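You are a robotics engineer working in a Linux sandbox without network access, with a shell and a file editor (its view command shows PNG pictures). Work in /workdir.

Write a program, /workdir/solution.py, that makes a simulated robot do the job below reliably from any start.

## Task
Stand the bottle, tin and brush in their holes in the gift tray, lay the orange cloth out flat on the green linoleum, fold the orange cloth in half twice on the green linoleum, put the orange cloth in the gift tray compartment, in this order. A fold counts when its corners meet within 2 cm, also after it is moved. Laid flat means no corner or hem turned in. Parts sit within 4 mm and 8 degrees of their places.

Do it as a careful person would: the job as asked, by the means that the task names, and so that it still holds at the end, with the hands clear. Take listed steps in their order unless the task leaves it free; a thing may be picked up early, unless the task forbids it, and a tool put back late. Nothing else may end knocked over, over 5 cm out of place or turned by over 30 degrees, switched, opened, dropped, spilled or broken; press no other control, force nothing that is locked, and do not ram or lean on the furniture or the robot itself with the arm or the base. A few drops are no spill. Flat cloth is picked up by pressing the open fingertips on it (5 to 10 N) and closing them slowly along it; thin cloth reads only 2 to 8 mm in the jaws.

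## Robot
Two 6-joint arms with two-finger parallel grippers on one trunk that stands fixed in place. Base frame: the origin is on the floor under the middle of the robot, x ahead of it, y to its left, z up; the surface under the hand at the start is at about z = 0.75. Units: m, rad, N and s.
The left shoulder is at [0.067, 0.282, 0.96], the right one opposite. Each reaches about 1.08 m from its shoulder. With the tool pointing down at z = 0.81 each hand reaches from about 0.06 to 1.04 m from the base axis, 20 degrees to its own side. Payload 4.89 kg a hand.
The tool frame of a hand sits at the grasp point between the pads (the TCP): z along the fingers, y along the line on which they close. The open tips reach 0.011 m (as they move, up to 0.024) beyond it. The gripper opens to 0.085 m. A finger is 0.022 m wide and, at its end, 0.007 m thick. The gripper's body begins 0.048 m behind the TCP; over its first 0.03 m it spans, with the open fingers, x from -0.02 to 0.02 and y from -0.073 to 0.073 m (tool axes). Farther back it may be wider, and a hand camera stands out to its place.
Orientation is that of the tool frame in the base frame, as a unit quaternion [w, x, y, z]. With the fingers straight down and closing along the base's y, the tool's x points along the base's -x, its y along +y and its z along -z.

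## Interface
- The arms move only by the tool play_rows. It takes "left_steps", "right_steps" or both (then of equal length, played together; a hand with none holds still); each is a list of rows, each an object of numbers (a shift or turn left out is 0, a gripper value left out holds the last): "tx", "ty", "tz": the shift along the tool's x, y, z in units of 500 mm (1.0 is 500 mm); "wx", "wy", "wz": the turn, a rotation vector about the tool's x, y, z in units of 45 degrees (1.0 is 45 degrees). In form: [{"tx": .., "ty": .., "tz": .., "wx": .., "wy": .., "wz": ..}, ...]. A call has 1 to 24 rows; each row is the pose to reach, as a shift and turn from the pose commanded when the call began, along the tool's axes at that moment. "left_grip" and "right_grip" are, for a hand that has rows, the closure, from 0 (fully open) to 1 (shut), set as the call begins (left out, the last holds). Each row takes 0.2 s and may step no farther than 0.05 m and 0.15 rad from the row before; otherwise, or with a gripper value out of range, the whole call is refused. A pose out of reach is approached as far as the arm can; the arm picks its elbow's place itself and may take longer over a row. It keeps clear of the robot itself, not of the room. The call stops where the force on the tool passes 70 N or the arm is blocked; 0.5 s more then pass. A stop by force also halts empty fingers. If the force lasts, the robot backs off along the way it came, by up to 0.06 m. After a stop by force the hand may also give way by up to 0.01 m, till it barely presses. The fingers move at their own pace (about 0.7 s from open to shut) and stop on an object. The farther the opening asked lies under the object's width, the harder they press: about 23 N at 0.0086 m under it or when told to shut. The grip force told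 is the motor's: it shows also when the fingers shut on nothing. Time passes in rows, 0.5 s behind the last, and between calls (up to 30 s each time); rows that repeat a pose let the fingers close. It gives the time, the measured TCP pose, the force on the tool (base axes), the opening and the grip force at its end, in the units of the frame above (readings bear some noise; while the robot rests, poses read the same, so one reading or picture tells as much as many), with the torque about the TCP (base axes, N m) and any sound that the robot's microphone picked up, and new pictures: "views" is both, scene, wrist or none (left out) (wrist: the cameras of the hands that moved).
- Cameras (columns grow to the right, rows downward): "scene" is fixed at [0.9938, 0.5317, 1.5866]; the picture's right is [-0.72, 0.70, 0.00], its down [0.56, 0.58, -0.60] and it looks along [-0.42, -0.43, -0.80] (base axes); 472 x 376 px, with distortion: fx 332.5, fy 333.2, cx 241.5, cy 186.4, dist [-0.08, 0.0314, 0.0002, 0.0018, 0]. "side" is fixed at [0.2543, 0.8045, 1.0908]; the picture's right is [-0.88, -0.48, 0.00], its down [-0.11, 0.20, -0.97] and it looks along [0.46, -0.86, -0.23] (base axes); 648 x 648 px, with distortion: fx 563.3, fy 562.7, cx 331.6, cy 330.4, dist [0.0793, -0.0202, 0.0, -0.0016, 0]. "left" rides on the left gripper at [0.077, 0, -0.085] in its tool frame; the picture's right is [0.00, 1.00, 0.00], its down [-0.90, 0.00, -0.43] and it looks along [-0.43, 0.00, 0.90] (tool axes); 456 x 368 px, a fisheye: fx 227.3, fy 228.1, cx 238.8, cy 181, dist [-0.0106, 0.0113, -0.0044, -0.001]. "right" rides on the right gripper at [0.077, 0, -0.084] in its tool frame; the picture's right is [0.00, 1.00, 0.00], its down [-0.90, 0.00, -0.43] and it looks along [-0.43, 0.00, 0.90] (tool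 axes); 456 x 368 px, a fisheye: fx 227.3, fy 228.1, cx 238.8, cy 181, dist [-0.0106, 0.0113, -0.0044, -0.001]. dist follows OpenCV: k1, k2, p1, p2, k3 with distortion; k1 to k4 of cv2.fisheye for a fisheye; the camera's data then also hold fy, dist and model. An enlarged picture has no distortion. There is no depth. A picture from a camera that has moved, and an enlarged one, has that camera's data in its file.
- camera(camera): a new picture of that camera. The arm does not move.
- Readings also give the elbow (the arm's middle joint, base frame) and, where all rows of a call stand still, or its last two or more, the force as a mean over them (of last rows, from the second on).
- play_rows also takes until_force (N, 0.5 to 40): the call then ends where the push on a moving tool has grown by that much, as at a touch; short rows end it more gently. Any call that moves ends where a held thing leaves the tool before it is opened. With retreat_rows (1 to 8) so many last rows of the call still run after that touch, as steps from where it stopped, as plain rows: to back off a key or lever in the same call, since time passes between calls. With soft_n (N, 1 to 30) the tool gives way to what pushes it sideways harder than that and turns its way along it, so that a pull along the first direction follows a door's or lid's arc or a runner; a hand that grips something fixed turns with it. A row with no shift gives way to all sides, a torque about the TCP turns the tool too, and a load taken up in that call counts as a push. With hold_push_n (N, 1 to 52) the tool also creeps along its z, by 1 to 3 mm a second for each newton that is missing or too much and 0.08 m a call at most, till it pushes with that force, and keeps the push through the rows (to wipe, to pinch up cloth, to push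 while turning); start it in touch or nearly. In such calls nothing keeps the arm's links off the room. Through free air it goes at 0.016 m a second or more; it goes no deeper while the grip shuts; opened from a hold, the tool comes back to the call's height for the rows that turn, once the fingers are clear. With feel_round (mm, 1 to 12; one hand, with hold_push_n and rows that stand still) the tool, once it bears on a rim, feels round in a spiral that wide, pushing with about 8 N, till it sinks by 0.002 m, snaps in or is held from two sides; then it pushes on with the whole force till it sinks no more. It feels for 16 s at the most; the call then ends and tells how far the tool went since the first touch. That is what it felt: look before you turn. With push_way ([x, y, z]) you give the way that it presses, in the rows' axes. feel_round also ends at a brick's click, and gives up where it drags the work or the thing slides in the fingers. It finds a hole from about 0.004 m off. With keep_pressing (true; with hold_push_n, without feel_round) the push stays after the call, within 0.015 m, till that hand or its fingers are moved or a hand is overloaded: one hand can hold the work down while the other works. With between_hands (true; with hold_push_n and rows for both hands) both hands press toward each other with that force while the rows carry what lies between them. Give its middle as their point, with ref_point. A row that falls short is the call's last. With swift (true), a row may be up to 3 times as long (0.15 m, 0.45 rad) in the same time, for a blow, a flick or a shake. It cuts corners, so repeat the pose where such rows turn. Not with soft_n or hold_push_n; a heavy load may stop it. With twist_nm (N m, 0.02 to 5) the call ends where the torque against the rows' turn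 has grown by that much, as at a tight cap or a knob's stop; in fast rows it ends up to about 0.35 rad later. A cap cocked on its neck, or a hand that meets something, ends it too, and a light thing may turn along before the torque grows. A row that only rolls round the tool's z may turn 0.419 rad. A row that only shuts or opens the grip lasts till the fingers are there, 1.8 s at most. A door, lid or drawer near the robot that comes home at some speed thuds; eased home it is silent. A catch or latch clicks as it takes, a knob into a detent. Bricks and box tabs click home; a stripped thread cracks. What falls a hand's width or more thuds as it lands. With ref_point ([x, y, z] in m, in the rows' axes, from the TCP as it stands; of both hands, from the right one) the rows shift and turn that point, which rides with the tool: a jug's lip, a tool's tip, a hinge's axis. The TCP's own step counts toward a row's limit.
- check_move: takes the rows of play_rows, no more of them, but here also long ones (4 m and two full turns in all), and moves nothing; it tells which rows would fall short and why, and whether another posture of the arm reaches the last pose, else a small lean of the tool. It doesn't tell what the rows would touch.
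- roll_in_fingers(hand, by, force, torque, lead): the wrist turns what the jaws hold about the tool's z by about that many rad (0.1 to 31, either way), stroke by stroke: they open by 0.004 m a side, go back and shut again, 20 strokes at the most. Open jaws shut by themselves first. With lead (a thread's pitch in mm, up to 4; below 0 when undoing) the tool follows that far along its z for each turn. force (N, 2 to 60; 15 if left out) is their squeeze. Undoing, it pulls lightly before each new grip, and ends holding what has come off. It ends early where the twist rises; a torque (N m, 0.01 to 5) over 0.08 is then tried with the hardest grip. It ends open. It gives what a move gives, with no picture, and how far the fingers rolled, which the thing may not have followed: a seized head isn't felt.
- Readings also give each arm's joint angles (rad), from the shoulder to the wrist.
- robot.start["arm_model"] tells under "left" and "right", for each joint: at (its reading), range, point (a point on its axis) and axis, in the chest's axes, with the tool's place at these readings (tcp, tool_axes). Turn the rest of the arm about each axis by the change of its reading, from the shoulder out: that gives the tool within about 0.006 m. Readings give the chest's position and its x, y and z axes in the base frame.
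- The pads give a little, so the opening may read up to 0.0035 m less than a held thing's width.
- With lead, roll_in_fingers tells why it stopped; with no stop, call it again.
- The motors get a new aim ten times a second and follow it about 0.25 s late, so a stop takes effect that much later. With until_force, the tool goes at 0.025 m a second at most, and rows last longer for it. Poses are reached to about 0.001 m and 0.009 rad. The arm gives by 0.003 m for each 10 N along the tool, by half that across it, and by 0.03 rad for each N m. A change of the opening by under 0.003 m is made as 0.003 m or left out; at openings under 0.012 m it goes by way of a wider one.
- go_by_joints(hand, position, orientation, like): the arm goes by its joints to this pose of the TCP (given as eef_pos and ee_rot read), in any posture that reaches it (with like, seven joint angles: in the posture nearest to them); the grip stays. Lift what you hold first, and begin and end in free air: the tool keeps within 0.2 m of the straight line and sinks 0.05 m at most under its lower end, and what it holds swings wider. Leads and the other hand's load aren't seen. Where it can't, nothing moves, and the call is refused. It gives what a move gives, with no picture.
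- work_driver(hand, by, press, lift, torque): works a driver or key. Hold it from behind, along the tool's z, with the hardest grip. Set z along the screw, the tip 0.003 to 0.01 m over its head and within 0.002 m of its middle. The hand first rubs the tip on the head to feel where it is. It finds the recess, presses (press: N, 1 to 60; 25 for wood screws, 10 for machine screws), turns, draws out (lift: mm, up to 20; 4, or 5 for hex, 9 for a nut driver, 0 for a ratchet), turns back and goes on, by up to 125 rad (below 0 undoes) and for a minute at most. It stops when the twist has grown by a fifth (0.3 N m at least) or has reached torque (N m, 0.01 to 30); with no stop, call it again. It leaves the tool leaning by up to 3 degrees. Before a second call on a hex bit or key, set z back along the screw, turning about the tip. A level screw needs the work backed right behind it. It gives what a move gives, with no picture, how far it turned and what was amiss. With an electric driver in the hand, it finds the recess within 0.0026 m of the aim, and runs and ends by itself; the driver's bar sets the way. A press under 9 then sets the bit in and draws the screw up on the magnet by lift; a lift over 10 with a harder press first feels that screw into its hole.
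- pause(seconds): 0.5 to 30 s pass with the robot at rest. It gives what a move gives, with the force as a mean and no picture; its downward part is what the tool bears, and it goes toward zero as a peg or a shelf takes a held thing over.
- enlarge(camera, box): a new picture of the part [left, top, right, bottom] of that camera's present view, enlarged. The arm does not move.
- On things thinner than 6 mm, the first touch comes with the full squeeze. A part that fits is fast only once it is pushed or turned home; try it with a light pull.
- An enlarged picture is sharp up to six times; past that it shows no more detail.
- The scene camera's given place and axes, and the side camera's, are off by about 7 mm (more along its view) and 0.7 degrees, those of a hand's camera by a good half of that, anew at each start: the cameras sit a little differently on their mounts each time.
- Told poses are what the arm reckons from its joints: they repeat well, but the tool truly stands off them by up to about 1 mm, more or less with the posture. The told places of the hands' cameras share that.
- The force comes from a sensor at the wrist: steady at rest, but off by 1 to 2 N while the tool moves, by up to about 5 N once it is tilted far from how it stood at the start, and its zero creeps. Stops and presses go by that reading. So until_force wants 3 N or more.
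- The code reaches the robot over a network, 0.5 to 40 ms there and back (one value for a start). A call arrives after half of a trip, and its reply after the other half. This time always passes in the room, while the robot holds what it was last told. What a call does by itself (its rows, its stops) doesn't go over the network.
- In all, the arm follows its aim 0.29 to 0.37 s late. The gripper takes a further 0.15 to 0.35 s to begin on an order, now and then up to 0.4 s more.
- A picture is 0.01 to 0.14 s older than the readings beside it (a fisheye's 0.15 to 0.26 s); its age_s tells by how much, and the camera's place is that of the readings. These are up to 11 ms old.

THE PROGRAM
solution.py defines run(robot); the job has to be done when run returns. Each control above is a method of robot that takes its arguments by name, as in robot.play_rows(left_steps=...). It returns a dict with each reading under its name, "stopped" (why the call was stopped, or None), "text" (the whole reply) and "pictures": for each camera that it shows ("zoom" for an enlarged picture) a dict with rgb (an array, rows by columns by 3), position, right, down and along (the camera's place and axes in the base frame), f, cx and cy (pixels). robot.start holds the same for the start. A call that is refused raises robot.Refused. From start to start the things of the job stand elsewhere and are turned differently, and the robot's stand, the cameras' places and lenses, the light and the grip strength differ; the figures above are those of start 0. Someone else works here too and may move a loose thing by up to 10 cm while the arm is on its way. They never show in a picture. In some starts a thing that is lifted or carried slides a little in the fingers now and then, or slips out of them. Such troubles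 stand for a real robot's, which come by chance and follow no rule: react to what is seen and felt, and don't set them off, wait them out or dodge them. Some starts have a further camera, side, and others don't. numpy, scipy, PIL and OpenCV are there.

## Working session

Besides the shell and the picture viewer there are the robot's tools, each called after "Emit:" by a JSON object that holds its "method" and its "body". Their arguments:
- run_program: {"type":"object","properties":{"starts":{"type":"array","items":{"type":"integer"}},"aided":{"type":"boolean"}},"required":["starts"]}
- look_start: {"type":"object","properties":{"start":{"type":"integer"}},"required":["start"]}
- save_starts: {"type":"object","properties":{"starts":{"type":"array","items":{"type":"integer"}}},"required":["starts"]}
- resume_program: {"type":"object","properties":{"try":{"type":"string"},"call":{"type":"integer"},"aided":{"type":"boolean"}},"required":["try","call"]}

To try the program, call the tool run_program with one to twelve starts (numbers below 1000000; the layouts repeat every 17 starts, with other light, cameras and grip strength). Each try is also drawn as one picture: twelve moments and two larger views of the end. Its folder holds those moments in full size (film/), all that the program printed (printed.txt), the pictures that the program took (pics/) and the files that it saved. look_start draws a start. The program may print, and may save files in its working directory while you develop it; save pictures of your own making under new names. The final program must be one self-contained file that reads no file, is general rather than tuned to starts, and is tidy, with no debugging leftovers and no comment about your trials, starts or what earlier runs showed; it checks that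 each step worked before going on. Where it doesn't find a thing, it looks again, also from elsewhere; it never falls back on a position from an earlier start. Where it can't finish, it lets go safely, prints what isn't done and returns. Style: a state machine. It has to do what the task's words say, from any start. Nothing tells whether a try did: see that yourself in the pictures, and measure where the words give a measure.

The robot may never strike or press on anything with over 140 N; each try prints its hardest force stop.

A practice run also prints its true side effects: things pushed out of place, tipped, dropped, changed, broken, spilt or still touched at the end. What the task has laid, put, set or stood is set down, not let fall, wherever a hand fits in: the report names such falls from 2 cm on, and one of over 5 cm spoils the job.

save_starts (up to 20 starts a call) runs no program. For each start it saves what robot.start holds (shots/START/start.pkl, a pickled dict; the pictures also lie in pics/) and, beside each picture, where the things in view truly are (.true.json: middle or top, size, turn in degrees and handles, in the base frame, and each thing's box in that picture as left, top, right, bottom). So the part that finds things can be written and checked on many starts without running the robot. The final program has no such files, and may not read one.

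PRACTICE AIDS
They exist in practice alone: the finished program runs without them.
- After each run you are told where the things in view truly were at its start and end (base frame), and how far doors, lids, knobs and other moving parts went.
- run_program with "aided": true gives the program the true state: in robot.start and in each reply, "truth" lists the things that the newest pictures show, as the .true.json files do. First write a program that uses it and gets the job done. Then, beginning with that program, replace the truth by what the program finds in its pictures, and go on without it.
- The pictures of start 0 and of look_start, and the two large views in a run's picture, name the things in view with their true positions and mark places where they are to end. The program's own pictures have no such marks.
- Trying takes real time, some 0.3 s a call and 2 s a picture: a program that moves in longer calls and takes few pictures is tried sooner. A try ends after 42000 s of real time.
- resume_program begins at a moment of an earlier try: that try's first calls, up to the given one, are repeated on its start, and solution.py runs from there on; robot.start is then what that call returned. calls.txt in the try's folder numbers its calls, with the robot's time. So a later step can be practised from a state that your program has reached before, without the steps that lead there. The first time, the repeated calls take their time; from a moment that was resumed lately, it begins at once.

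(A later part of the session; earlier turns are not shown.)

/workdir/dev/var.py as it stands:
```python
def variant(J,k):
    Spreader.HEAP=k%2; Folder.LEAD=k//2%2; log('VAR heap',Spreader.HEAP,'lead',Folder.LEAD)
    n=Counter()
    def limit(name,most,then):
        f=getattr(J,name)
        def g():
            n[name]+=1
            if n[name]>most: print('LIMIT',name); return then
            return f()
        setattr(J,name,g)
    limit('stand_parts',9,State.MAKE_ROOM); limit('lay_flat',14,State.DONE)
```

```bash
cd /workdir/dev; wc -l core.py calib.py things.py bench.py parts.py clothvis.py cloth.py lay.py fold.py job.py spy.py var.py; cat core.py
```

```text
  298 core.py
   60 calib.py
  243 things.py
  179 bench.py
  265 parts.py
  138 clothvis.py
  146 cloth.py
  144 lay.py
  169 fold.py
  165 job.py
   75 spy.py
   11 var.py
 1893 total
import time
from collections import Counter, namedtuple
from enum import Enum
from functools import lru_cache

import cv2
import numpy as np
from scipy import ndimage
from scipy.optimize import least_squares
from scipy.spatial.transform import Rotation, Slerp

HANDS = ("left", "right")
SIDE = dict(left=1, right=-1)
UP = np.array([0.0, 0.0, 1.0])
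AHEAD = np.array([1.0, 0.0])
DOWN = np.diag([-1.0, 1.0, -1.0])
FULL_OPENING = 0.0853
TABLE = 0.75


# ---------------------------------------------------------------- geometry

def unit(v):
    v = np.asarray(v, float)
    return v / (np.linalg.norm(v) + 1e-12)


def norm(v):
    return float(np.linalg.norm(v))


def heading(v):
    return float(np.arctan2(v[1], v[0]))


def way(angle):
    return np.array([np.cos(angle), np.sin(angle)])


def across(v):
    """The vector turned a quarter turn to the left."""
    return np.array([-v[1], v[0]])


def wrap(angle, period=2 * np.pi):
    return (angle + period / 2) % period - period / 2


def at(xy, z):
    return np.array([xy[0], xy[1], z], float)


def spin(rotvec):
    return Rotation.from_rotvec(rotvec).as_matrix()


def tool(yaw=0.0, pitch=0.0):
    """Fingers down, turned by yaw and swung forward by pitch about the line on which they close."""
    return spin(UP * yaw) @ spin([0, -pitch, 0]) @ DOWN


def leaned(rot, toward, angle):
    """The orientation with the fingers swung by angle toward a level direction."""
    return spin(-angle * at(across(unit(toward)), 0)) @ rot


def facing(toward, dip, camera):
    """Fingers one over the other, pointing along a level direction and dipped; the camera to the left (1) or right (-1)."""
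    return leaned(tool(heading(toward) - camera * np.pi / 2), toward, np.pi / 2 - dip)


def yaw_of(rot):
    return wrap(heading(rot[:, 1]) - np.pi / 2)


def turn_between(start, end):
    """The turn from one orientation to another in tool axes, the way round that the wrist can go."""
    turn = Rotation.from_matrix(start.T @ end).as_rotvec()
    swing = yaw_of(end) - yaw_of(start)
    if abs(swing) > 2 and (start @ turn)[2] * swing < 0:
        turn = turn * (1 - 2 * np.pi / norm(turn))
    return turn


def tip_reach(opening):
    """How far the finger tips stand out beyond the TCP at this opening."""
    return float(np.interp(opening, [0, 0.02, 0.038, 0.06, 0.08, 0.0853],
                           [0.0245, 0.0245, 0.023, 0.0193, 0.013, 0.011]))


def gripper_boxes(opening):
    """One half of the gripper as boxes: spans along the tool's x, y and z."""
    w, tip = opening / 2, tip_reach(opening)
    return [((-0.011, 0.011), (w, w + 0.007), (tip - 0.04, tip)),
            ((-0.011, 0.011), (w, w + 0.015), (tip - 0.04, tip - 0.018)),
            ((-0.018, 0.018), (w, w + 0.030), (tip - 0.06, tip - 0.040)),
            ((-0.02, 0.02), (0, max(0.062, w + 0.031)), (-0.078, -0.048))]


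def lattice(spans, spacing=0.01):
    axes = [np.linspace(low, high, int((high - low) / spacing) + 2) for low, high in spans]
    return np.stack(np.meshgrid(*axes), -1).reshape(-1, len(spans))


@lru_cache(maxsize=None)
def gripper_balls(opening):
    """The gripper and its camera as balls in the tool's axes: rows of x, y, z and radius."""
    half = np.vstack([lattice(box) for box in gripper_boxes(opening)])
    skin = np.c_[np.vstack([half, half * [1, -1, 1]]), np.zeros(2 * len(half))]
    shaft = [(0, 0, -z, 0.045) for z in np.arange(0.1, 0.26, 0.03)]
    return np.vstack([skin, (0.077, 0, -0.095, 0.028), (0.045, 0, -0.1, 0.025), shaft])


def placed(balls, pos, rot):
    return np.c_[pos + balls[:, :3] @ rot.T, balls[:, 3]]


# ---------------------------------------------------------------- arms

class Arms:
    """Moves both arms in base coordinates and keeps the newest readings."""

    def __init__(self, robot):
        self.robot = robot
        self.last = robot.start
        self.moved = False
        self.links = {h: self._links(h) for h in HANDS}

    def _links(self, hand):
        model = self.robot.start["arm_model"][hand]
        point = np.array(model["point"]) + self.robot.start["chest position"]
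        side = unit(model["axis"][1])
        flat = lambda v: norm(v - side * (v @ side))
        return dict(base=point[0], offset=float((point[6] - point[0]) @ side),
                    length=flat(point[3] - point[0]) + flat(point[4] - point[3]),
                    wrist=flat(point[6] - point[4] - UP * (point[6][2] - point[4][2])),
                    hand=float(point[4][2] - model["tcp"][2] - self.robot.start["chest position"][2]))

    def _wrist(self, hand, pos, rot):
        """Where the forearm ends, the way from there to the wrist, and the way from the wrist to the tool's axis."""
        link = self.links[hand]
        wrist = np.asarray(pos) - link["hand"] * rot[:, 2]
        out = (wrist - link["base"])[:2]
        side = at(across(way(heading(out) - np.arcsin(np.clip(link["offset"] / norm(out), -1, 1)))), 0)
        ahead = unit(np.cross(rot[:, 2], side)) * link["wrist"]
        return wrist - link["offset"] * side - ahead, link["offset"] * side, ahead

    def spare_reach(self, hand, pos, rot):
        """How much farther the arm could stretch at this pose; below 0 it is out of reach."""
        return self.links[hand]["length"] - norm(self._wrist(hand, pos, rot)[0] - self.links[hand]["base"])

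    def body(self, hand, pos, rot, opening):
        """The gripper, its camera and the wrist at a pose as balls: rows of x, y, z and radius."""
        end, side, ahead = self._wrist(hand, pos, rot)
        back = unit(at(self.links[hand]["base"] - end, 0))
        wrist = [end + side * t for t in np.arange(-0.2, 1.2, 0.15)] + [end + side + ahead / 2]
        wrist += [end + back * t for t in (0.04, 0.08, 0.12)]
        return np.vstack([placed(gripper_balls(round(opening, 3)), pos, rot), np.c_[wrist, np.full(len(wrist), 0.045)]])

    def pos(self, hand):
        return np.array(self.last[hand + "_eef_pos"], float)

    def rot(self, hand):
        w, x, y, z = self.last[hand + "_ee_rot"]
        return Rotation.from_quat([x, y, z, w]).as_matrix()

    def opening(self, hand):
        return float(self.last[hand + "_width"])

    def force(self, hand):
        return np.array(self.last[hand + "_force"], float)

    def tips(self, hand):
        return self.pos(hand) + self.rot(hand)[:, 2] * tip_reach(self.opening(hand))

    def call(self, name, **args):
        reply = getattr(self.robot, name)(**args)
        if "left_eef_pos" in reply:
            self.last = reply
        self.moved = name == "play_rows"
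        return reply

    def _rows(self, hand, poses):
        pos, rot = self.pos(hand), self.rot(hand)
        rows = []
        for p, r in poses:
            shift = rot.T @ (p - pos) / 0.5
            turn = Rotation.from_matrix(rot.T @ r).as_rotvec() / (np.pi / 4)
            rows.append(dict(zip(("tx", "ty", "tz", "wx", "wy", "wz"), map(float, np.r_[shift, turn]))))
        return rows

    @staticmethod
    def _grips(hands, opening):
        if opening is None:
            return {}
        if not isinstance(opening, dict):
            opening = dict.fromkeys(hands, opening)
        return {h + "_grip": float(np.clip(1 - w / FULL_OPENING, 0, 1)) for h, w in opening.items()}

    def go(self, *stops, step=0.047, rest=0, opening=None, **options):
        """Goes through the stops: dicts of hand -> (position, orientation or None), with a step of their own if given."""
        hands = [h for h in HANDS if any(h in stop for stop in stops)]
        now = {h: (self.pos(h), self.rot(h)) for h in hands}
        path = {h: [] for h in hands}
        for stop in stops:
            legs, count = {}, 0
            for h in hands:
                p, r = stop.get(h, now[h])
                p, r = np.asarray(p, float), now[h][1] if r is None else r
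                turn = turn_between(now[h][1], r)
                legs[h] = (now[h], p - now[h][0], turn)
                rows = max(norm(p - now[h][0]) / stop.get("step", step), norm(turn) / (0.3 if options.get("swift") else 0.14))
                count = max(count, int(np.ceil(rows - 0.01)))
                now[h] = (p, r)
            for h, ((p, r), shift, turn) in legs.items():
                path[h] += [(p + shift * k / count, r @ spin(turn * k / count)) for k in range(1, count + 1)]
        for h in hands:
            path[h] += [now[h]] * max(rest, not path[h])
        for first in range(0, len(path[hands[0]]), 24):
            rows = {h + "_steps": self._rows(h, path[h][first:first + 24]) for h in hands}
            reply = self.call("play_rows", **rows, **self._grips(hands, opening), **options)
            if reply.get("stopped"):
                break
            opening = None
        return reply

    def grip(self, hands, opening, rows=1, **options):
        steps = {h + "_steps": [{}] * rows for h in hands}
        return self.call("play_rows", **steps, **self._grips(hands, opening), **options)


# ---------------------------------------------------------------- pictures

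def project(pic, points):
    """The pixels at which points of the base frame appear in a picture."""
    d = np.asarray(points, float) - pic["position"]
    x, y, z = d @ pic["right"], d @ pic["down"], d @ pic["along"]
    k = pic.get("dist")
    if pic.get("model") == "fisheye":
        r = np.hypot(x, y) + 1e-12
        t = np.arctan2(r, z)
        t = t * np.polyval([k[3], k[2], k[1], k[0], 1], t * t)
        u, v = x / r * t, y / r * t
    else:
        z = np.maximum(z, 1e-3)
        u, v = x / z, y / z
        if k is not None:
            r2 = np.minimum(u * u + v * v, 4)
            gain = np.polyval([k[4], k[1], k[0], 1], r2)
            u, v = (u * gain + 2 * k[2] * u * v + k[3] * (r2 + 2 * u * u),
                    v * gain + k[2] * (r2 + 2 * v * v) + 2 * k[3] * u * v)
    return np.stack([pic["cx"] + pic["f"] * u, pic["cy"] + pic.get("fy", pic["f"]) * v], -1)


class Plan:
    """A picture redrawn as seen from straight above on one level: rows follow x, columns y."""

    def __init__(self, pic, centre, half, z, cell=0.001):
        half = np.broadcast_to(half, 2)
        self.origin, self.cell, self.z = np.asarray(centre[:2], float) - half, cell, z
        self.eye = np.asarray(pic["position"])
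        rows, cols = np.mgrid[:int(2 * half[0] / cell) + 1, :int(2 * half[1] / cell) + 1]
        self.xy = self.place(np.stack([cols, rows], -1))
        self.uv = project(pic, np.dstack([self.xy, np.full(rows.shape, z)])).astype(np.float32)
        self.rgb = self.redraw(pic["rgb"])
        self.seen = self.redraw(pic.get("free", np.ones(pic["rgb"].shape[:2])).astype(np.float32)) > 0.99

    def redraw(self, image):
        return cv2.remap(np.ascontiguousarray(image), self.uv[..., 0], self.uv[..., 1], cv2.INTER_LINEAR)

    def place(self, pixels):
        return self.origin + np.asarray(pixels, float)[..., ::-1] * self.cell

    def pixel(self, xy):
        return ((np.asarray(xy, float)[..., :2] - self.origin) / self.cell)[..., ::-1]

    def sample(self, image, xy):
        pixels = self.pixel(xy)
        return ndimage.map_coordinates(image.astype(np.float32), [pixels[..., 1].ravel(), pixels[..., 0].ravel()],
                                       order=1).reshape(pixels.shape[:-1])


def tints(rgb, blur=0.8):
    """Redness, yellowness and brightness of each pixel."""
    smooth = cv2.GaussianBlur(rgb.astype(np.float32), (0, 0), blur) + 2
    r, g, b = np.moveaxis(np.log(smooth), -1, 0)
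    return np.dstack([r - g, g - b, np.log(smooth.max(-1))])


def free_view(pic, pos, rot, opening):
    """The pixels of a hand's picture that its own gripper does not cover."""
    free = np.ones(pic["rgb"].shape[:2], np.uint8)
    for box in gripper_boxes(opening):
        grid = lattice(np.array(box) + [-0.002, 0.002])
        for side in (1, -1):
            pixels = np.clip(project(pic, pos + (grid * [1, side, 1]) @ rot.T), -2e4, 2e4)
            cv2.fillConvexPoly(free, cv2.convexHull(pixels.astype(np.int32)), 0)
    return (free > 0) & (cv2.blur(pic["rgb"].max(-1), (3, 3)) > 6)
```

```bash
cd /workdir/dev; cat things.py bench.py
```

```text
# ---------------------------------------------------------------- things

LINO = 0.19
CLOTH = 0.28
TRAY_TOP = TABLE + 0.03
TRAY_HALF = (0.1027, 0.1358)
COMPARTMENT = ((0.0, 0.0332), (0.0962, 0.096))
HOLES = {"bottle": ((-0.0695, -0.1004), 0.0179), "tin": ((-0.0077, -0.1), 0.0257),
         "brush": ((0.0648, -0.1), (0.0273, 0.013))}

# Redness, yellowness and brightness over those of the linoleum, and how far each may stray.
COLOURS = {
    "lino": ((0.0, 0.0, -0.05), (0.11, 0.09, 0.5)),
    "oak": ((0.47, 0.19, 0.33), (0.09, 0.09, 0.3)),
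    "cap": ((0.32, -0.09, -0.6), (0.1, 0.085, 0.42)),
    "glass": ((0.80, 0.52, -0.55), (0.18, 0.28, 0.45)),
    "lid": ((0.42, 0.58, 0.42), (0.17, 0.28, 0.42)),
    "handle": ((0.66, 0.20, 0.25), (0.11, 0.14, 0.32)),
    "seat": ((0.38, 0.10, 0.24), (0.06, 0.08, 0.2)),
    "walnut": ((0.68, 0.24, -0.2), (0.16, 0.18, 0.45)),
    "scrap": ((1.1, -0.03, 0.0), (0.35, 0.14, 0.5)),
}


def outside(points, size, middle=(0, 0)):
    """How far points lie outside a circle (size: its radius) or a rectangle (size: half of its sides)."""
    d = np.asarray(points) - middle
    if np.isscalar(size):
        return np.linalg.norm(d, axis=-1) - size
    d = np.abs(d) - size
    return np.linalg.norm(np.maximum(d, 0), axis=-1) + np.minimum(d.max(-1), 0)


def rim(size, middle=(0, 0), spacing=0.002):
    """Points on such a circle or rectangle, and the ways that lead out of it there."""
    if np.isscalar(size):
        normals = way(np.linspace(0, 2 * np.pi, int(2 * np.pi * size / spacing), endpoint=False)).T
        return middle + size * normals, normals
    points, normals = [], []
    for n in np.array([[1, 0], [0, 1], [-1, 0], [0, -1]]):
        length = abs(across(n) @ size)
        for t in np.linspace(-0.85, 0.85, int(1.7 * length / spacing)):
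            points.append(middle + n * size + across(n) * length * t)
            normals.append(n)
    return np.array(points), np.array(normals, float)


class Pose:
    """Where a thing stands, how it is turned, and the level of its foot."""

    def __init__(self, xy, yaw=0.0, base=TABLE):
        self.xy, self.yaw, self.base = np.array(xy[:2], float), float(yaw), base
        self.axes = np.array([way(yaw), across(way(yaw))])

    def world(self, points):
        return self.xy + np.asarray(points) @ self.axes

    def local(self, points):
        return (np.asarray(points)[..., :2] - self.xy) @ self.axes.T


# What a thing shows from above: (height, colour, size, middle, band of distances from its rim, weight).
LOOKS = {
    "lino": [(0, "lino", (LINO, LINO), (0, 0), (-0.03, 0), 1), (0, "lino", (LINO, LINO), (0, 0), (0, 0.02), -1)],
    "tray": [(0.03, "oak", TRAY_HALF, (0, 0), (-1, 0), 1), (0.03, "oak", TRAY_HALF, (0, 0), (0.003, 0.03), -0.7)],
    "bottle": [(0.089, "cap", 0.0105, (0, 0), (-1, -0.002), 0.65), (0.089, "cap", 0.0105, (0, 0), (0.003, 0.008), -0.5),
               (0.06, "glass", 0.0175, (0, 0), (-0.006, 0), 0.6)],
    "tin": [(0.03, "lid", 0.02, (0, 0), (-1, -0.001), 1), (0.03, "lid", 0.02, (0, 0), (0.002, 0.012), -0.8)],
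    "brush": [(0.038, "handle", (0.03, 0.014), (0, 0), (-1, -0.001), 1),
              (0.038, "handle", (0.03, 0.014), (0, 0), (0.003, 0.012), -0.9)],
    "scrap": [(0.025, "scrap", (0.0425, 0.0825), (0, 0), (-1, 0), 1),
              (0.025, "scrap", (0.0425, 0.0825), (0, 0), (0.003, 0.02), -0.7)],
    "chair": [(0.091, "seat", (0.078, 0.05), (0, -0.02), (-1, 0), 0.6),
              (0.091, "seat", (0.078, 0.07), (0, 0), (0.005, 0.02), -0.3),
              (0.222, "walnut", (0.078, 0.01), (0, 0.05), (-1, 0), 0.6),
              (0.222, "walnut", (0.078, 0.01), (0, 0.05), (0.015, 0.03), -0.3)],
}
TURNS = {"lino": [0], "bottle": [0], "tin": [0], "tray": range(0, 180, 4), "brush": range(0, 180, 10),
         "scrap": range(0, 180, 10), "chair": range(0, 360, 10)}


def likeness(pic, colour):
    middle, stray = COLOURS[colour]
    d = (tints(pic["rgb"], 0.6) - pic["lino"] - middle) / stray
    return (1 / (1 + np.sum(d ** 4, -1))).astype(np.float32)


def locate(name, pics, centre, half, base=TABLE, cell=0.002):
    """The pose within half of centre at which the pictures best show this thing, and how well (up to about 1)."""
    reach = int(max(norm(size) + norm(middle) + band[1] for _, _, size, middle, band, _ in LOOKS[name]) / cell) + 1
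    span = np.asarray(half) + reach * cell
    maps = {}
    for height, colour in {look[:2] for look in LOOKS[name]}:
        plans = [Plan(pic, centre, span, base + height, cell) for pic in pics]
        total = sum(plan.redraw(likeness(pic, colour)) * plan.seen for plan, pic in zip(plans, pics))
        maps[height, colour] = ((total + 0.025) / (sum(plan.seen for plan in plans) + 0.1)).astype(np.float32)
    grid = np.moveaxis(np.mgrid[-reach:reach + 1, -reach:reach + 1], 0, -1) * cell
    best = (-1.0, None)
    for yaw in np.radians(TURNS[name]):
        points, score = Pose((0, 0), yaw).local(grid), 0
        for height, colour, size, middle, band, weight in LOOKS[name]:
            d = outside(points, size, middle)
            kernel = ((band[0] <= d) & (d <= band[1])).astype(np.float32)
            score = score + weight * cv2.matchTemplate(maps[height, colour], kernel / kernel.sum(), cv2.TM_CCORR)
        row, col = np.unravel_index(np.argmax(score), score.shape)
        if score[row, col] > best[0]:
            best = (float(score[row, col]), Pose(plans[0].place([col + reach, row + reach]), yaw, base))
    return best[1], best[0]


def tray_edges():
    rims = [rim(size, middle, 0.004) for middle, size in (*HOLES.values(), COMPARTMENT)]
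    points, normals = rim(TRAY_HALF, spacing=0.004)
    return np.vstack([p for p, _ in rims] + [points]), np.vstack([-n for _, n in rims] + [normals])


# Edges on a thing's top: height, points, the ways in which the picture falls off there, and the tints that fall.
EDGES = {
    "lino": (0, *rim((LINO, LINO), spacing=0.006), (-1, 0, 0)),
    "tray": (0.03, *tray_edges(), (0, 0, 1)),
    "bottle": (0.089, *rim(0.0105, spacing=0.001), (-1, -0.7, 0)),
    "tin": (0.03, *rim(0.02), (0, 1, 0)),
    "brush": (0.035, *rim((0.03, 0.014), spacing=0.0015), (1.5, 0.5, 0)),
}


def fit_edges(name, pic, pose, searches=(0.006, 0.003, 0.0015)):
    """Draws a pose onto the thing's edges in a picture; also gives the share of the edges in view that agree."""
    height, points, normals, mix = EDGES[name]
    image = tints(pic["rgb"], 0.7) @ np.array(mix, np.float32)
    free, eye = pic["free"].astype(np.float32), pic["position"]
    level, turns, rises = pose.base + height, len(TURNS[name]) > 1, name == "tray"
    for search in np.repeat(searches, 2):
        steps = np.arange(-search - 0.001, search + 0.0011, 0.00025)
        out, edge = normals @ pose.axes, pose.world(points)
        xy = edge[:, None] + out[:, None] * steps[:, None]
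        uv = project(pic, np.dstack([xy, np.full(xy.shape[:2], level)])).astype(np.float32)
        profile, seen = [cv2.remap(im, uv[..., 0], uv[..., 1], cv2.INTER_LINEAR) for im in (image, free)]
        fall = (profile[:, :-8] - profile[:, 8:] + profile[:, 2:-6] - profile[:, 6:-2]) / 1.5
        seen = seen.min(1) > 0.99
        gap, strong = steps[np.argmax(fall, 1) + 4], seen & (fall.max(1) > 0.05)
        if strong.sum() < 15:
            return pose, 0.0
        arm = edge - pose.xy
        slope = np.c_[out, turns * (arm[:, 0] * out[:, 1] - arm[:, 1] * out[:, 0]),
                      (rises and search < 0.01) * np.sum((edge - eye[:2]) * out, 1) / (eye[2] - level)]
        move = np.zeros(4)
        for scale in (search, search / 2, search / 4, search / 4):
            weight = strong / (1 + ((gap - slope @ move) / scale) ** 2)
            move = np.linalg.lstsq(np.vstack([slope * weight[:, None], np.diag([0.1, 0.1, 0.001, 0.3])]),
                                   np.r_[gap * weight, 0, 0, 0, 0.3 * (pose.base + height - level)], rcond=None)[0]
        pose, level = Pose(pose.xy + move[:2], pose.yaw + move[2], pose.base), level + move[3]
    agree, lengthwise = strong & (np.abs(gap - slope @ move) < 0.0012), np.abs(normals[:, 0]) > 0.7
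    return pose, min(float(agree[kind].sum() / max(seen[kind].sum(), min(20, 0.5 * kind.sum()))) for kind in (lengthwise, ~lengthwise))


def lino_tint(pic, centre, half):
    """The tints of the largest evenly green patch on the table."""
    plan = Plan(pic, centre, half, TABLE, 0.004)
    tint = plan.redraw(tints(pic["rgb"]))
    green = np.clip(0.1 - tint[..., 0], 0, 0.4) * (tint[..., 1] > -0.05) * plan.seen
    row, col = np.unravel_index(np.argmax(cv2.blur(green.astype(np.float32), (25, 25))), green.shape)
    patch = tint[max(row - 12, 0):row + 13, max(col - 12, 0):col + 13].reshape(-1, 3)
    return np.median(patch, 0)


# The room that a thing takes up: (size, middle, height).
SOLIDS = {
    "bottle": [(0.0175, (0, 0), 0.072), (0.011, (0, 0), 0.089)],
    "tin": [(0.025, (0, 0), 0.03)],
    "brush": [((0.03, 0.014), (0, 0), 0.04)],
    "tray": [(TRAY_HALF, (0, 0), 0.03)],
    "stack": [((CLOTH / 4, CLOTH / 4), (0, 0), 0.015)],
    "scrap": [((0.0475, 0.0875), (0, 0), 0.03)],
    "chair": [((0.08, 0.072), (0, 0), 0.095), ((0.08, 0.014), (0, 0.05), 0.255)],
}


def clearance(balls, things):
    """The least gap between balls (x, y, z, radius) and things (name -> pose)."""
    least = 1.0
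    for name, pose in things.items():
        for size, middle, height in SOLIDS[name]:
            beside, over = outside(pose.local(balls), size, middle), balls[:, 2] - pose.base - height
            gap = np.where((beside > 0) & (over > 0), np.hypot(beside, over), np.maximum(beside, over))
            least = min(least, float(np.min(gap - balls[:, 3])))
    return least


def skin(name, pose):
    """A thing's foot and top as balls."""
    return np.vstack([np.c_[pose.world(points), np.full(len(points), pose.base + z), np.zeros(len(points))]
                      for size, middle, height in SOLIDS[name] for z in (0, height)
                      for points in [rim(size, middle, 0.008)[0]]])


def hidden(pic, skins):
    """The picture without the pixels that things with these skins cover above the tray."""
    free = pic["free"].astype(np.uint8)
    for balls in skins:
        pixels = project(pic, np.c_[balls[:, :2], np.maximum(balls[:, 2], TRAY_TOP)])
        cv2.fillConvexPoly(free, cv2.convexHull(np.clip(pixels, -2e4, 2e4).astype(np.int32)), 0)
    return dict(pic, free=free > 0)


class Eyes:
    """Takes pictures, with the hands' cameras put right and the colours measured against the linoleum."""

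    def __init__(self, arms):
        self.arms, self.tint = arms, {}
        self.fix = {h: np.zeros(6) for h in HANDS}
        self.mount = {}
        for hand in HANDS:
            pic, rot = arms.robot.start["pictures"][hand], arms.rot(hand)
            self.mount[hand] = dict(pic, position=rot.T @ (pic["position"] - arms.pos(hand)),
                                    **{a: rot.T @ pic[a] for a in AXES})

    def dressed(self, pic, camera):
        pic = dict(pic, lino=self.tint.get(camera), free=np.ones(pic["rgb"].shape[:2], bool))
        if camera in HANDS:
            pic = remounted(dict(pic, tool=self.arms.rot(camera)), self.fix[camera])
            pic["free"] = free_view(pic, self.arms.pos(camera), pic["tool"], self.arms.opening(camera))
        return pic

    def _take(self, name, **args):
        if self.arms.moved:
            time.sleep(0.3)
        return self.arms.call(name, **args)["pictures"]

    def wide(self, camera):
        return self.dressed(self._take("camera", camera=camera)[camera], camera)

    def close(self, hand, centre, half, z=TABLE):
        """An enlarged picture of a level patch."""
        half = np.broadcast_to(half, 2)
        patch = np.array([at(centre[:2] + half * (i, j), z) for i in (-1, 0, 1) for j in (-1, 0, 1)])
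        pixels = project(self.mount[hand], (patch - self.arms.pos(hand)) @ self.arms.rot(hand))
        height, width = self.mount[hand]["rgb"].shape[:2]
        low = np.clip(pixels.min(0), (0.08 * width, 0), (0.7 * width, 0.6 * height))
        high = np.clip(pixels.max(0), low + 60, (0.94 * width, 0.82 * height))
        return self.dressed(self._take("enlarge", camera=hand, box=[int(v) for v in (*low, *high)])["zoom"], hand)


# ---------------------------------------------------------------- the work place

class Trouble(Exception):
    """A step did not work out."""


class NotSeen(Trouble):
    """A thing is not in the picture."""


class Bench:
    """What stands where, and how the hands get about without touching it."""

    def __init__(self, robot):
        self.arms = Arms(robot)
        self.eyes = Eyes(self.arms)
        self.lino = self.edge = None
        self.things = {}

    def on_lino(self, x, y):
        return self.lino + (x, y)

    def others(self, *names):
        return {name: pose for name, pose in self.things.items() if name not in names}

    def room(self, hand, pos, rot, opening, things):
        """How well a pose keeps clear of things and within reach, in metres up to 0.02."""
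        spare = self.arms.spare_reach(hand, pos, rot)
        return min(0.02, 2 * spare, clearance(self.arms.body(hand, pos, rot, opening), things))

    def overhead(self, hand, xy, height, yaw=0.0, opening=FULL_OPENING):
        """A pose with the hand's camera at this height, as nearly over xy as reach and room allow."""
        home = unit(self.arms.links[hand]["base"][:2] - xy)
        options = [(0.1 * short + 0.1 * rise + 0.003 * abs(turn), short, rise, turn) for short in np.arange(0, 0.5, 0.02)
                   for rise in (0, 0.06, 0.15) for turn in (0, 0.5, -0.5, 1, -1) if abs(yaw + turn) < 2]
        for _, short, rise, turn in sorted(options):
            rot = tool(yaw + turn)
            pos = at(xy + home * short, height + rise) - rot @ self.eyes.mount[hand]["position"]
            if self.arms.spare_reach(hand, pos, rot) > 0.01 and self.room(hand, pos, rot, opening, self.things) > 0.015:
                return pos, rot
        raise Trouble("there is no room to look from")

    def route(self, hand, pos, rot, opening=None, load=None, ignore=()):
        """Stops that take a hand to a pose as low as keeps clear of things; a load (balls in the tool's axes)
        goes round tall things rather than over them."""
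        start, turned = self.arms.pos(hand), self.arms.rot(hand)
        things, opening = self.others(*ignore), max(self.arms.opening(hand), opening or 0)

        def gap(p, r):
            least = clearance(self.arms.body(hand, p, r, opening), things)
            return least if load is None else min(least, clearance(placed(load, p, r), things) + 0.008)

        def clear(one, other, ends):
            shift, turn = other[0] - one[0], turn_between(one[1], other[1])
            for t in np.linspace(0, 1, int(max(norm(shift) / 0.025, norm(turn) / 0.25)) + 2):
                p, r = one[0] + shift * t, one[1] @ spin(turn * t)
                if gap(p, r) < min(0.018, *(least + 0.2 * norm(p - end) for end, least in ends)):
                    return False
            return True

        low, high = sorted((start[2], pos[2]))
        levels = [low] * (load is None) + [high + rise for rise in (0, 0.015, 0.03, 0.05, 0.08, 0.12, 0.18, 0.26)]
        detours = [(0.5, 0, 0.5)]
        if load is not None:
            detours = [(share, side, part) for side in (0, 0.04, -0.04, 0.08, -0.08, 0.13, -0.13)
                       for share in (0.5, 0.15, 0.85) for part in (0.5, 0, 1)]
        aside, turn = at(across(unit((pos - start)[:2])), 0), turn_between(turned, rot)
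        for level in levels:
            first, last = (at(start, max(start[2], level)), turned), (at(pos, max(pos[2], level)), rot)
            ends = [(p, max(gap(p, r), 0.002) - 0.002) for p, r in (first, last)]
            for share, side, part in detours:
                via = (first[0] + (last[0] - first[0]) * share + aside * side, turned @ spin(turn * part))
                reached = not side or self.arms.spare_reach(hand, *via) > 0.005
                if reached and clear(first, via, ends) and clear(via, last, ends):
                    return [{hand: leg} for leg in (first, via, last, (pos, rot))]
        raise Trouble(f"there is no free way for the {hand} hand")

    def travel(self, opening=None, **goals):
        """Takes empty hands to their poses, at the same time."""
        if not goals:
            return
        routes = [self.route(hand, *goal, opening) for hand, goal in goals.items()]
        stops = [{h: leg for stop in legs for h, leg in stop.items()} for legs in zip(*routes)]
        self.move(*stops, step=0.08, opening=opening, swift=True)

    def move(self, *stops, **options):
        """A move that nothing is meant to stop."""
        reply = self.arms.go(*stops, **options)
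        if reply.get("stopped"):
            raise Trouble("a move was stopped: " + str(reply["stopped"]))
        for hand in set(HANDS) & set(stops[-1]):
            if norm(self.arms.pos(hand) - stops[-1][hand][0]) > 0.012:
                raise Trouble(f"the {hand} hand fell short of its place")

    def lift_off(self, hands, height):
        """Raises hands that may still brush against something."""
        goals = {h: (self.arms.pos(h) + UP * height, None) for h in hands}
        for _ in range(3):
            if not self.arms.go(goals).get("stopped"):
                break

    def parked(self, hand):
        return at(self.on_lino(-0.2, 0.42 if hand == "left" else -0.3), 1.05), tool()

    def find_lino(self):
        pics = []
        for camera in ("scene", *HANDS):
            pic = self.eyes.wide(camera)
            pic["lino"] = self.eyes.tint[camera] = lino_tint(pic, (0.75, 0.0), (0.25, 0.45))
            pics += [pic] * bool(pic["lino"][0] < -0.08)
        pose, score = locate("lino", pics, (0.75, 0.0), (0.25, 0.4), cell=0.005) if pics else (None, 0)
        if score < 0.2:
            raise Trouble("the linoleum is not to be seen")
        self.lino = pose.xy

    def survey(self):
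        """Looks the table over at three turns of the hands, puts their cameras right and notes what stands where."""
        centres = dict(left=self.on_lino(-0.02, 0.24), right=self.on_lino(-0.04, -0.34))
        wide, close = {h: [] for h in HANDS}, {h: [] for h in HANDS}
        self.eyes.fix = {h: np.zeros(6) for h in HANDS}
        first = -1 if yaw_of(self.arms.rot("right")) < 0 else 1
        for yaw, aside, z in ((1.3 * first, 0.06, 1.09), (0, -0.08, 1.14), (-1.3 * first, 0.0, 1.07)):
            self.travel(FULL_OPENING, left=(at(centres["left"] + (0, aside / 2), z - 0.07), tool(yaw)),
                        right=(at(centres["right"] + (0, aside), z), tool(yaw)))
            for hand in HANDS:
                wide[hand].append(self.eyes.wide(hand))
                close[hand].append(self.eyes.close(hand, centres[hand], 0.18))
        for hand in HANDS:
            self.eyes.fix[hand], marks = mount_error(close[hand], centres[hand], 0.2)
            if marks < 25:
                raise Trouble(f"the {hand} camera shows too few marks on the table")
            self.eyes.tint[hand] = np.median([lino_tint(pic, self.lino, 0.17) for pic in wide[hand]], 0)
            wide[hand] = [dict(remounted(pic, self.eyes.fix[hand]), lino=self.eyes.tint[hand]) for pic in wide[hand]]
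        self.lino = np.median([fit_edges("lino", pic, Pose(self.lino), (0.04, 0.015, 0.004))[0].xy for pic in wide["left"]], 0)
        for name, pics in (("chair", wide["right"]), ("scrap", wide["right"])):
            pose, score = locate(name, pics, self.on_lino(0.05, -0.55), (0.3, 0.3), cell=0.005)
            if score > 0.3:
                self.things[name] = pose
        for name in ("tray", *HOLES):
            self.spot(name, wide["right"], self.on_lino(0.05, -0.3), (0.27, 0.4))

    def spot(self, name, pics, centre, half, base=TABLE):
        """Notes a thing's pose if the pictures show it."""
        if name == "tray":
            pose, _ = locate(name, pics, centre, half, cell=0.005)
            pose, score = max((fit_edges(name, pic, Pose(pose.xy, pose.yaw + flip), (0.015, 0.007, 0.003))
                               for pic in pics for flip in (0, np.pi)), key=lambda fit: fit[1])
        else:
            pose, score = locate(name, pics, centre, half, base, 0.001 if np.max(half) < 0.05 else 0.002)
        if score > 0.4:
            self.things[name] = pose
        return score > 0.4

    def seek(self, name):
        """Looks for a thing from one place after another, beginning where it was last seen."""
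        places = [self.on_lino(x, y) for x, y in ((-0.08, -0.3), (0.1, -0.2), (-0.08, -0.1), (0.08, -0.45), (-0.1, -0.5))]
        if name in self.things:
            places.insert(0, self.things[name].xy - (0.04, 0))
        for xy in places:
            self.travel(FULL_OPENING, right=self.overhead("right", xy, 1.14))
            if self.spot(name, [self.eyes.wide("right")], xy, 0.25):
                return
        self.things.pop(name, None)
        raise Trouble(f"the {name} is not to be seen")

    def find_edge(self):
        """Measures where the table ends in front of the linoleum."""
        centre, half = self.on_lino(-LINO - 0.04, 0.04), (0.06, 0.12)
        self.travel(FULL_OPENING, left=self.overhead("left", centre + (0.04, 0), 1.05), right=self.parked("right"))
        pic = self.eyes.close("left", centre, half)
        plan = Plan(pic, centre, half, TABLE, 0.0005)
        image = plan.redraw(tints(pic["rgb"], 0.7)) @ np.array([2, 2, 1], np.float32)
        rise, x = np.abs(np.median(image[6:] - image[:-6], 1)), plan.xy[3:-3, 0, 0]
        rise[x > self.lino[0] - LINO - 0.007] = 0
        if rise.max() < 0.08:
            raise Trouble("the table's edge is not to be seen")
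        self.edge = float(x[(rise > 0.6 * rise.max()) & (rise == ndimage.maximum_filter1d(rise, 13))].max())
```

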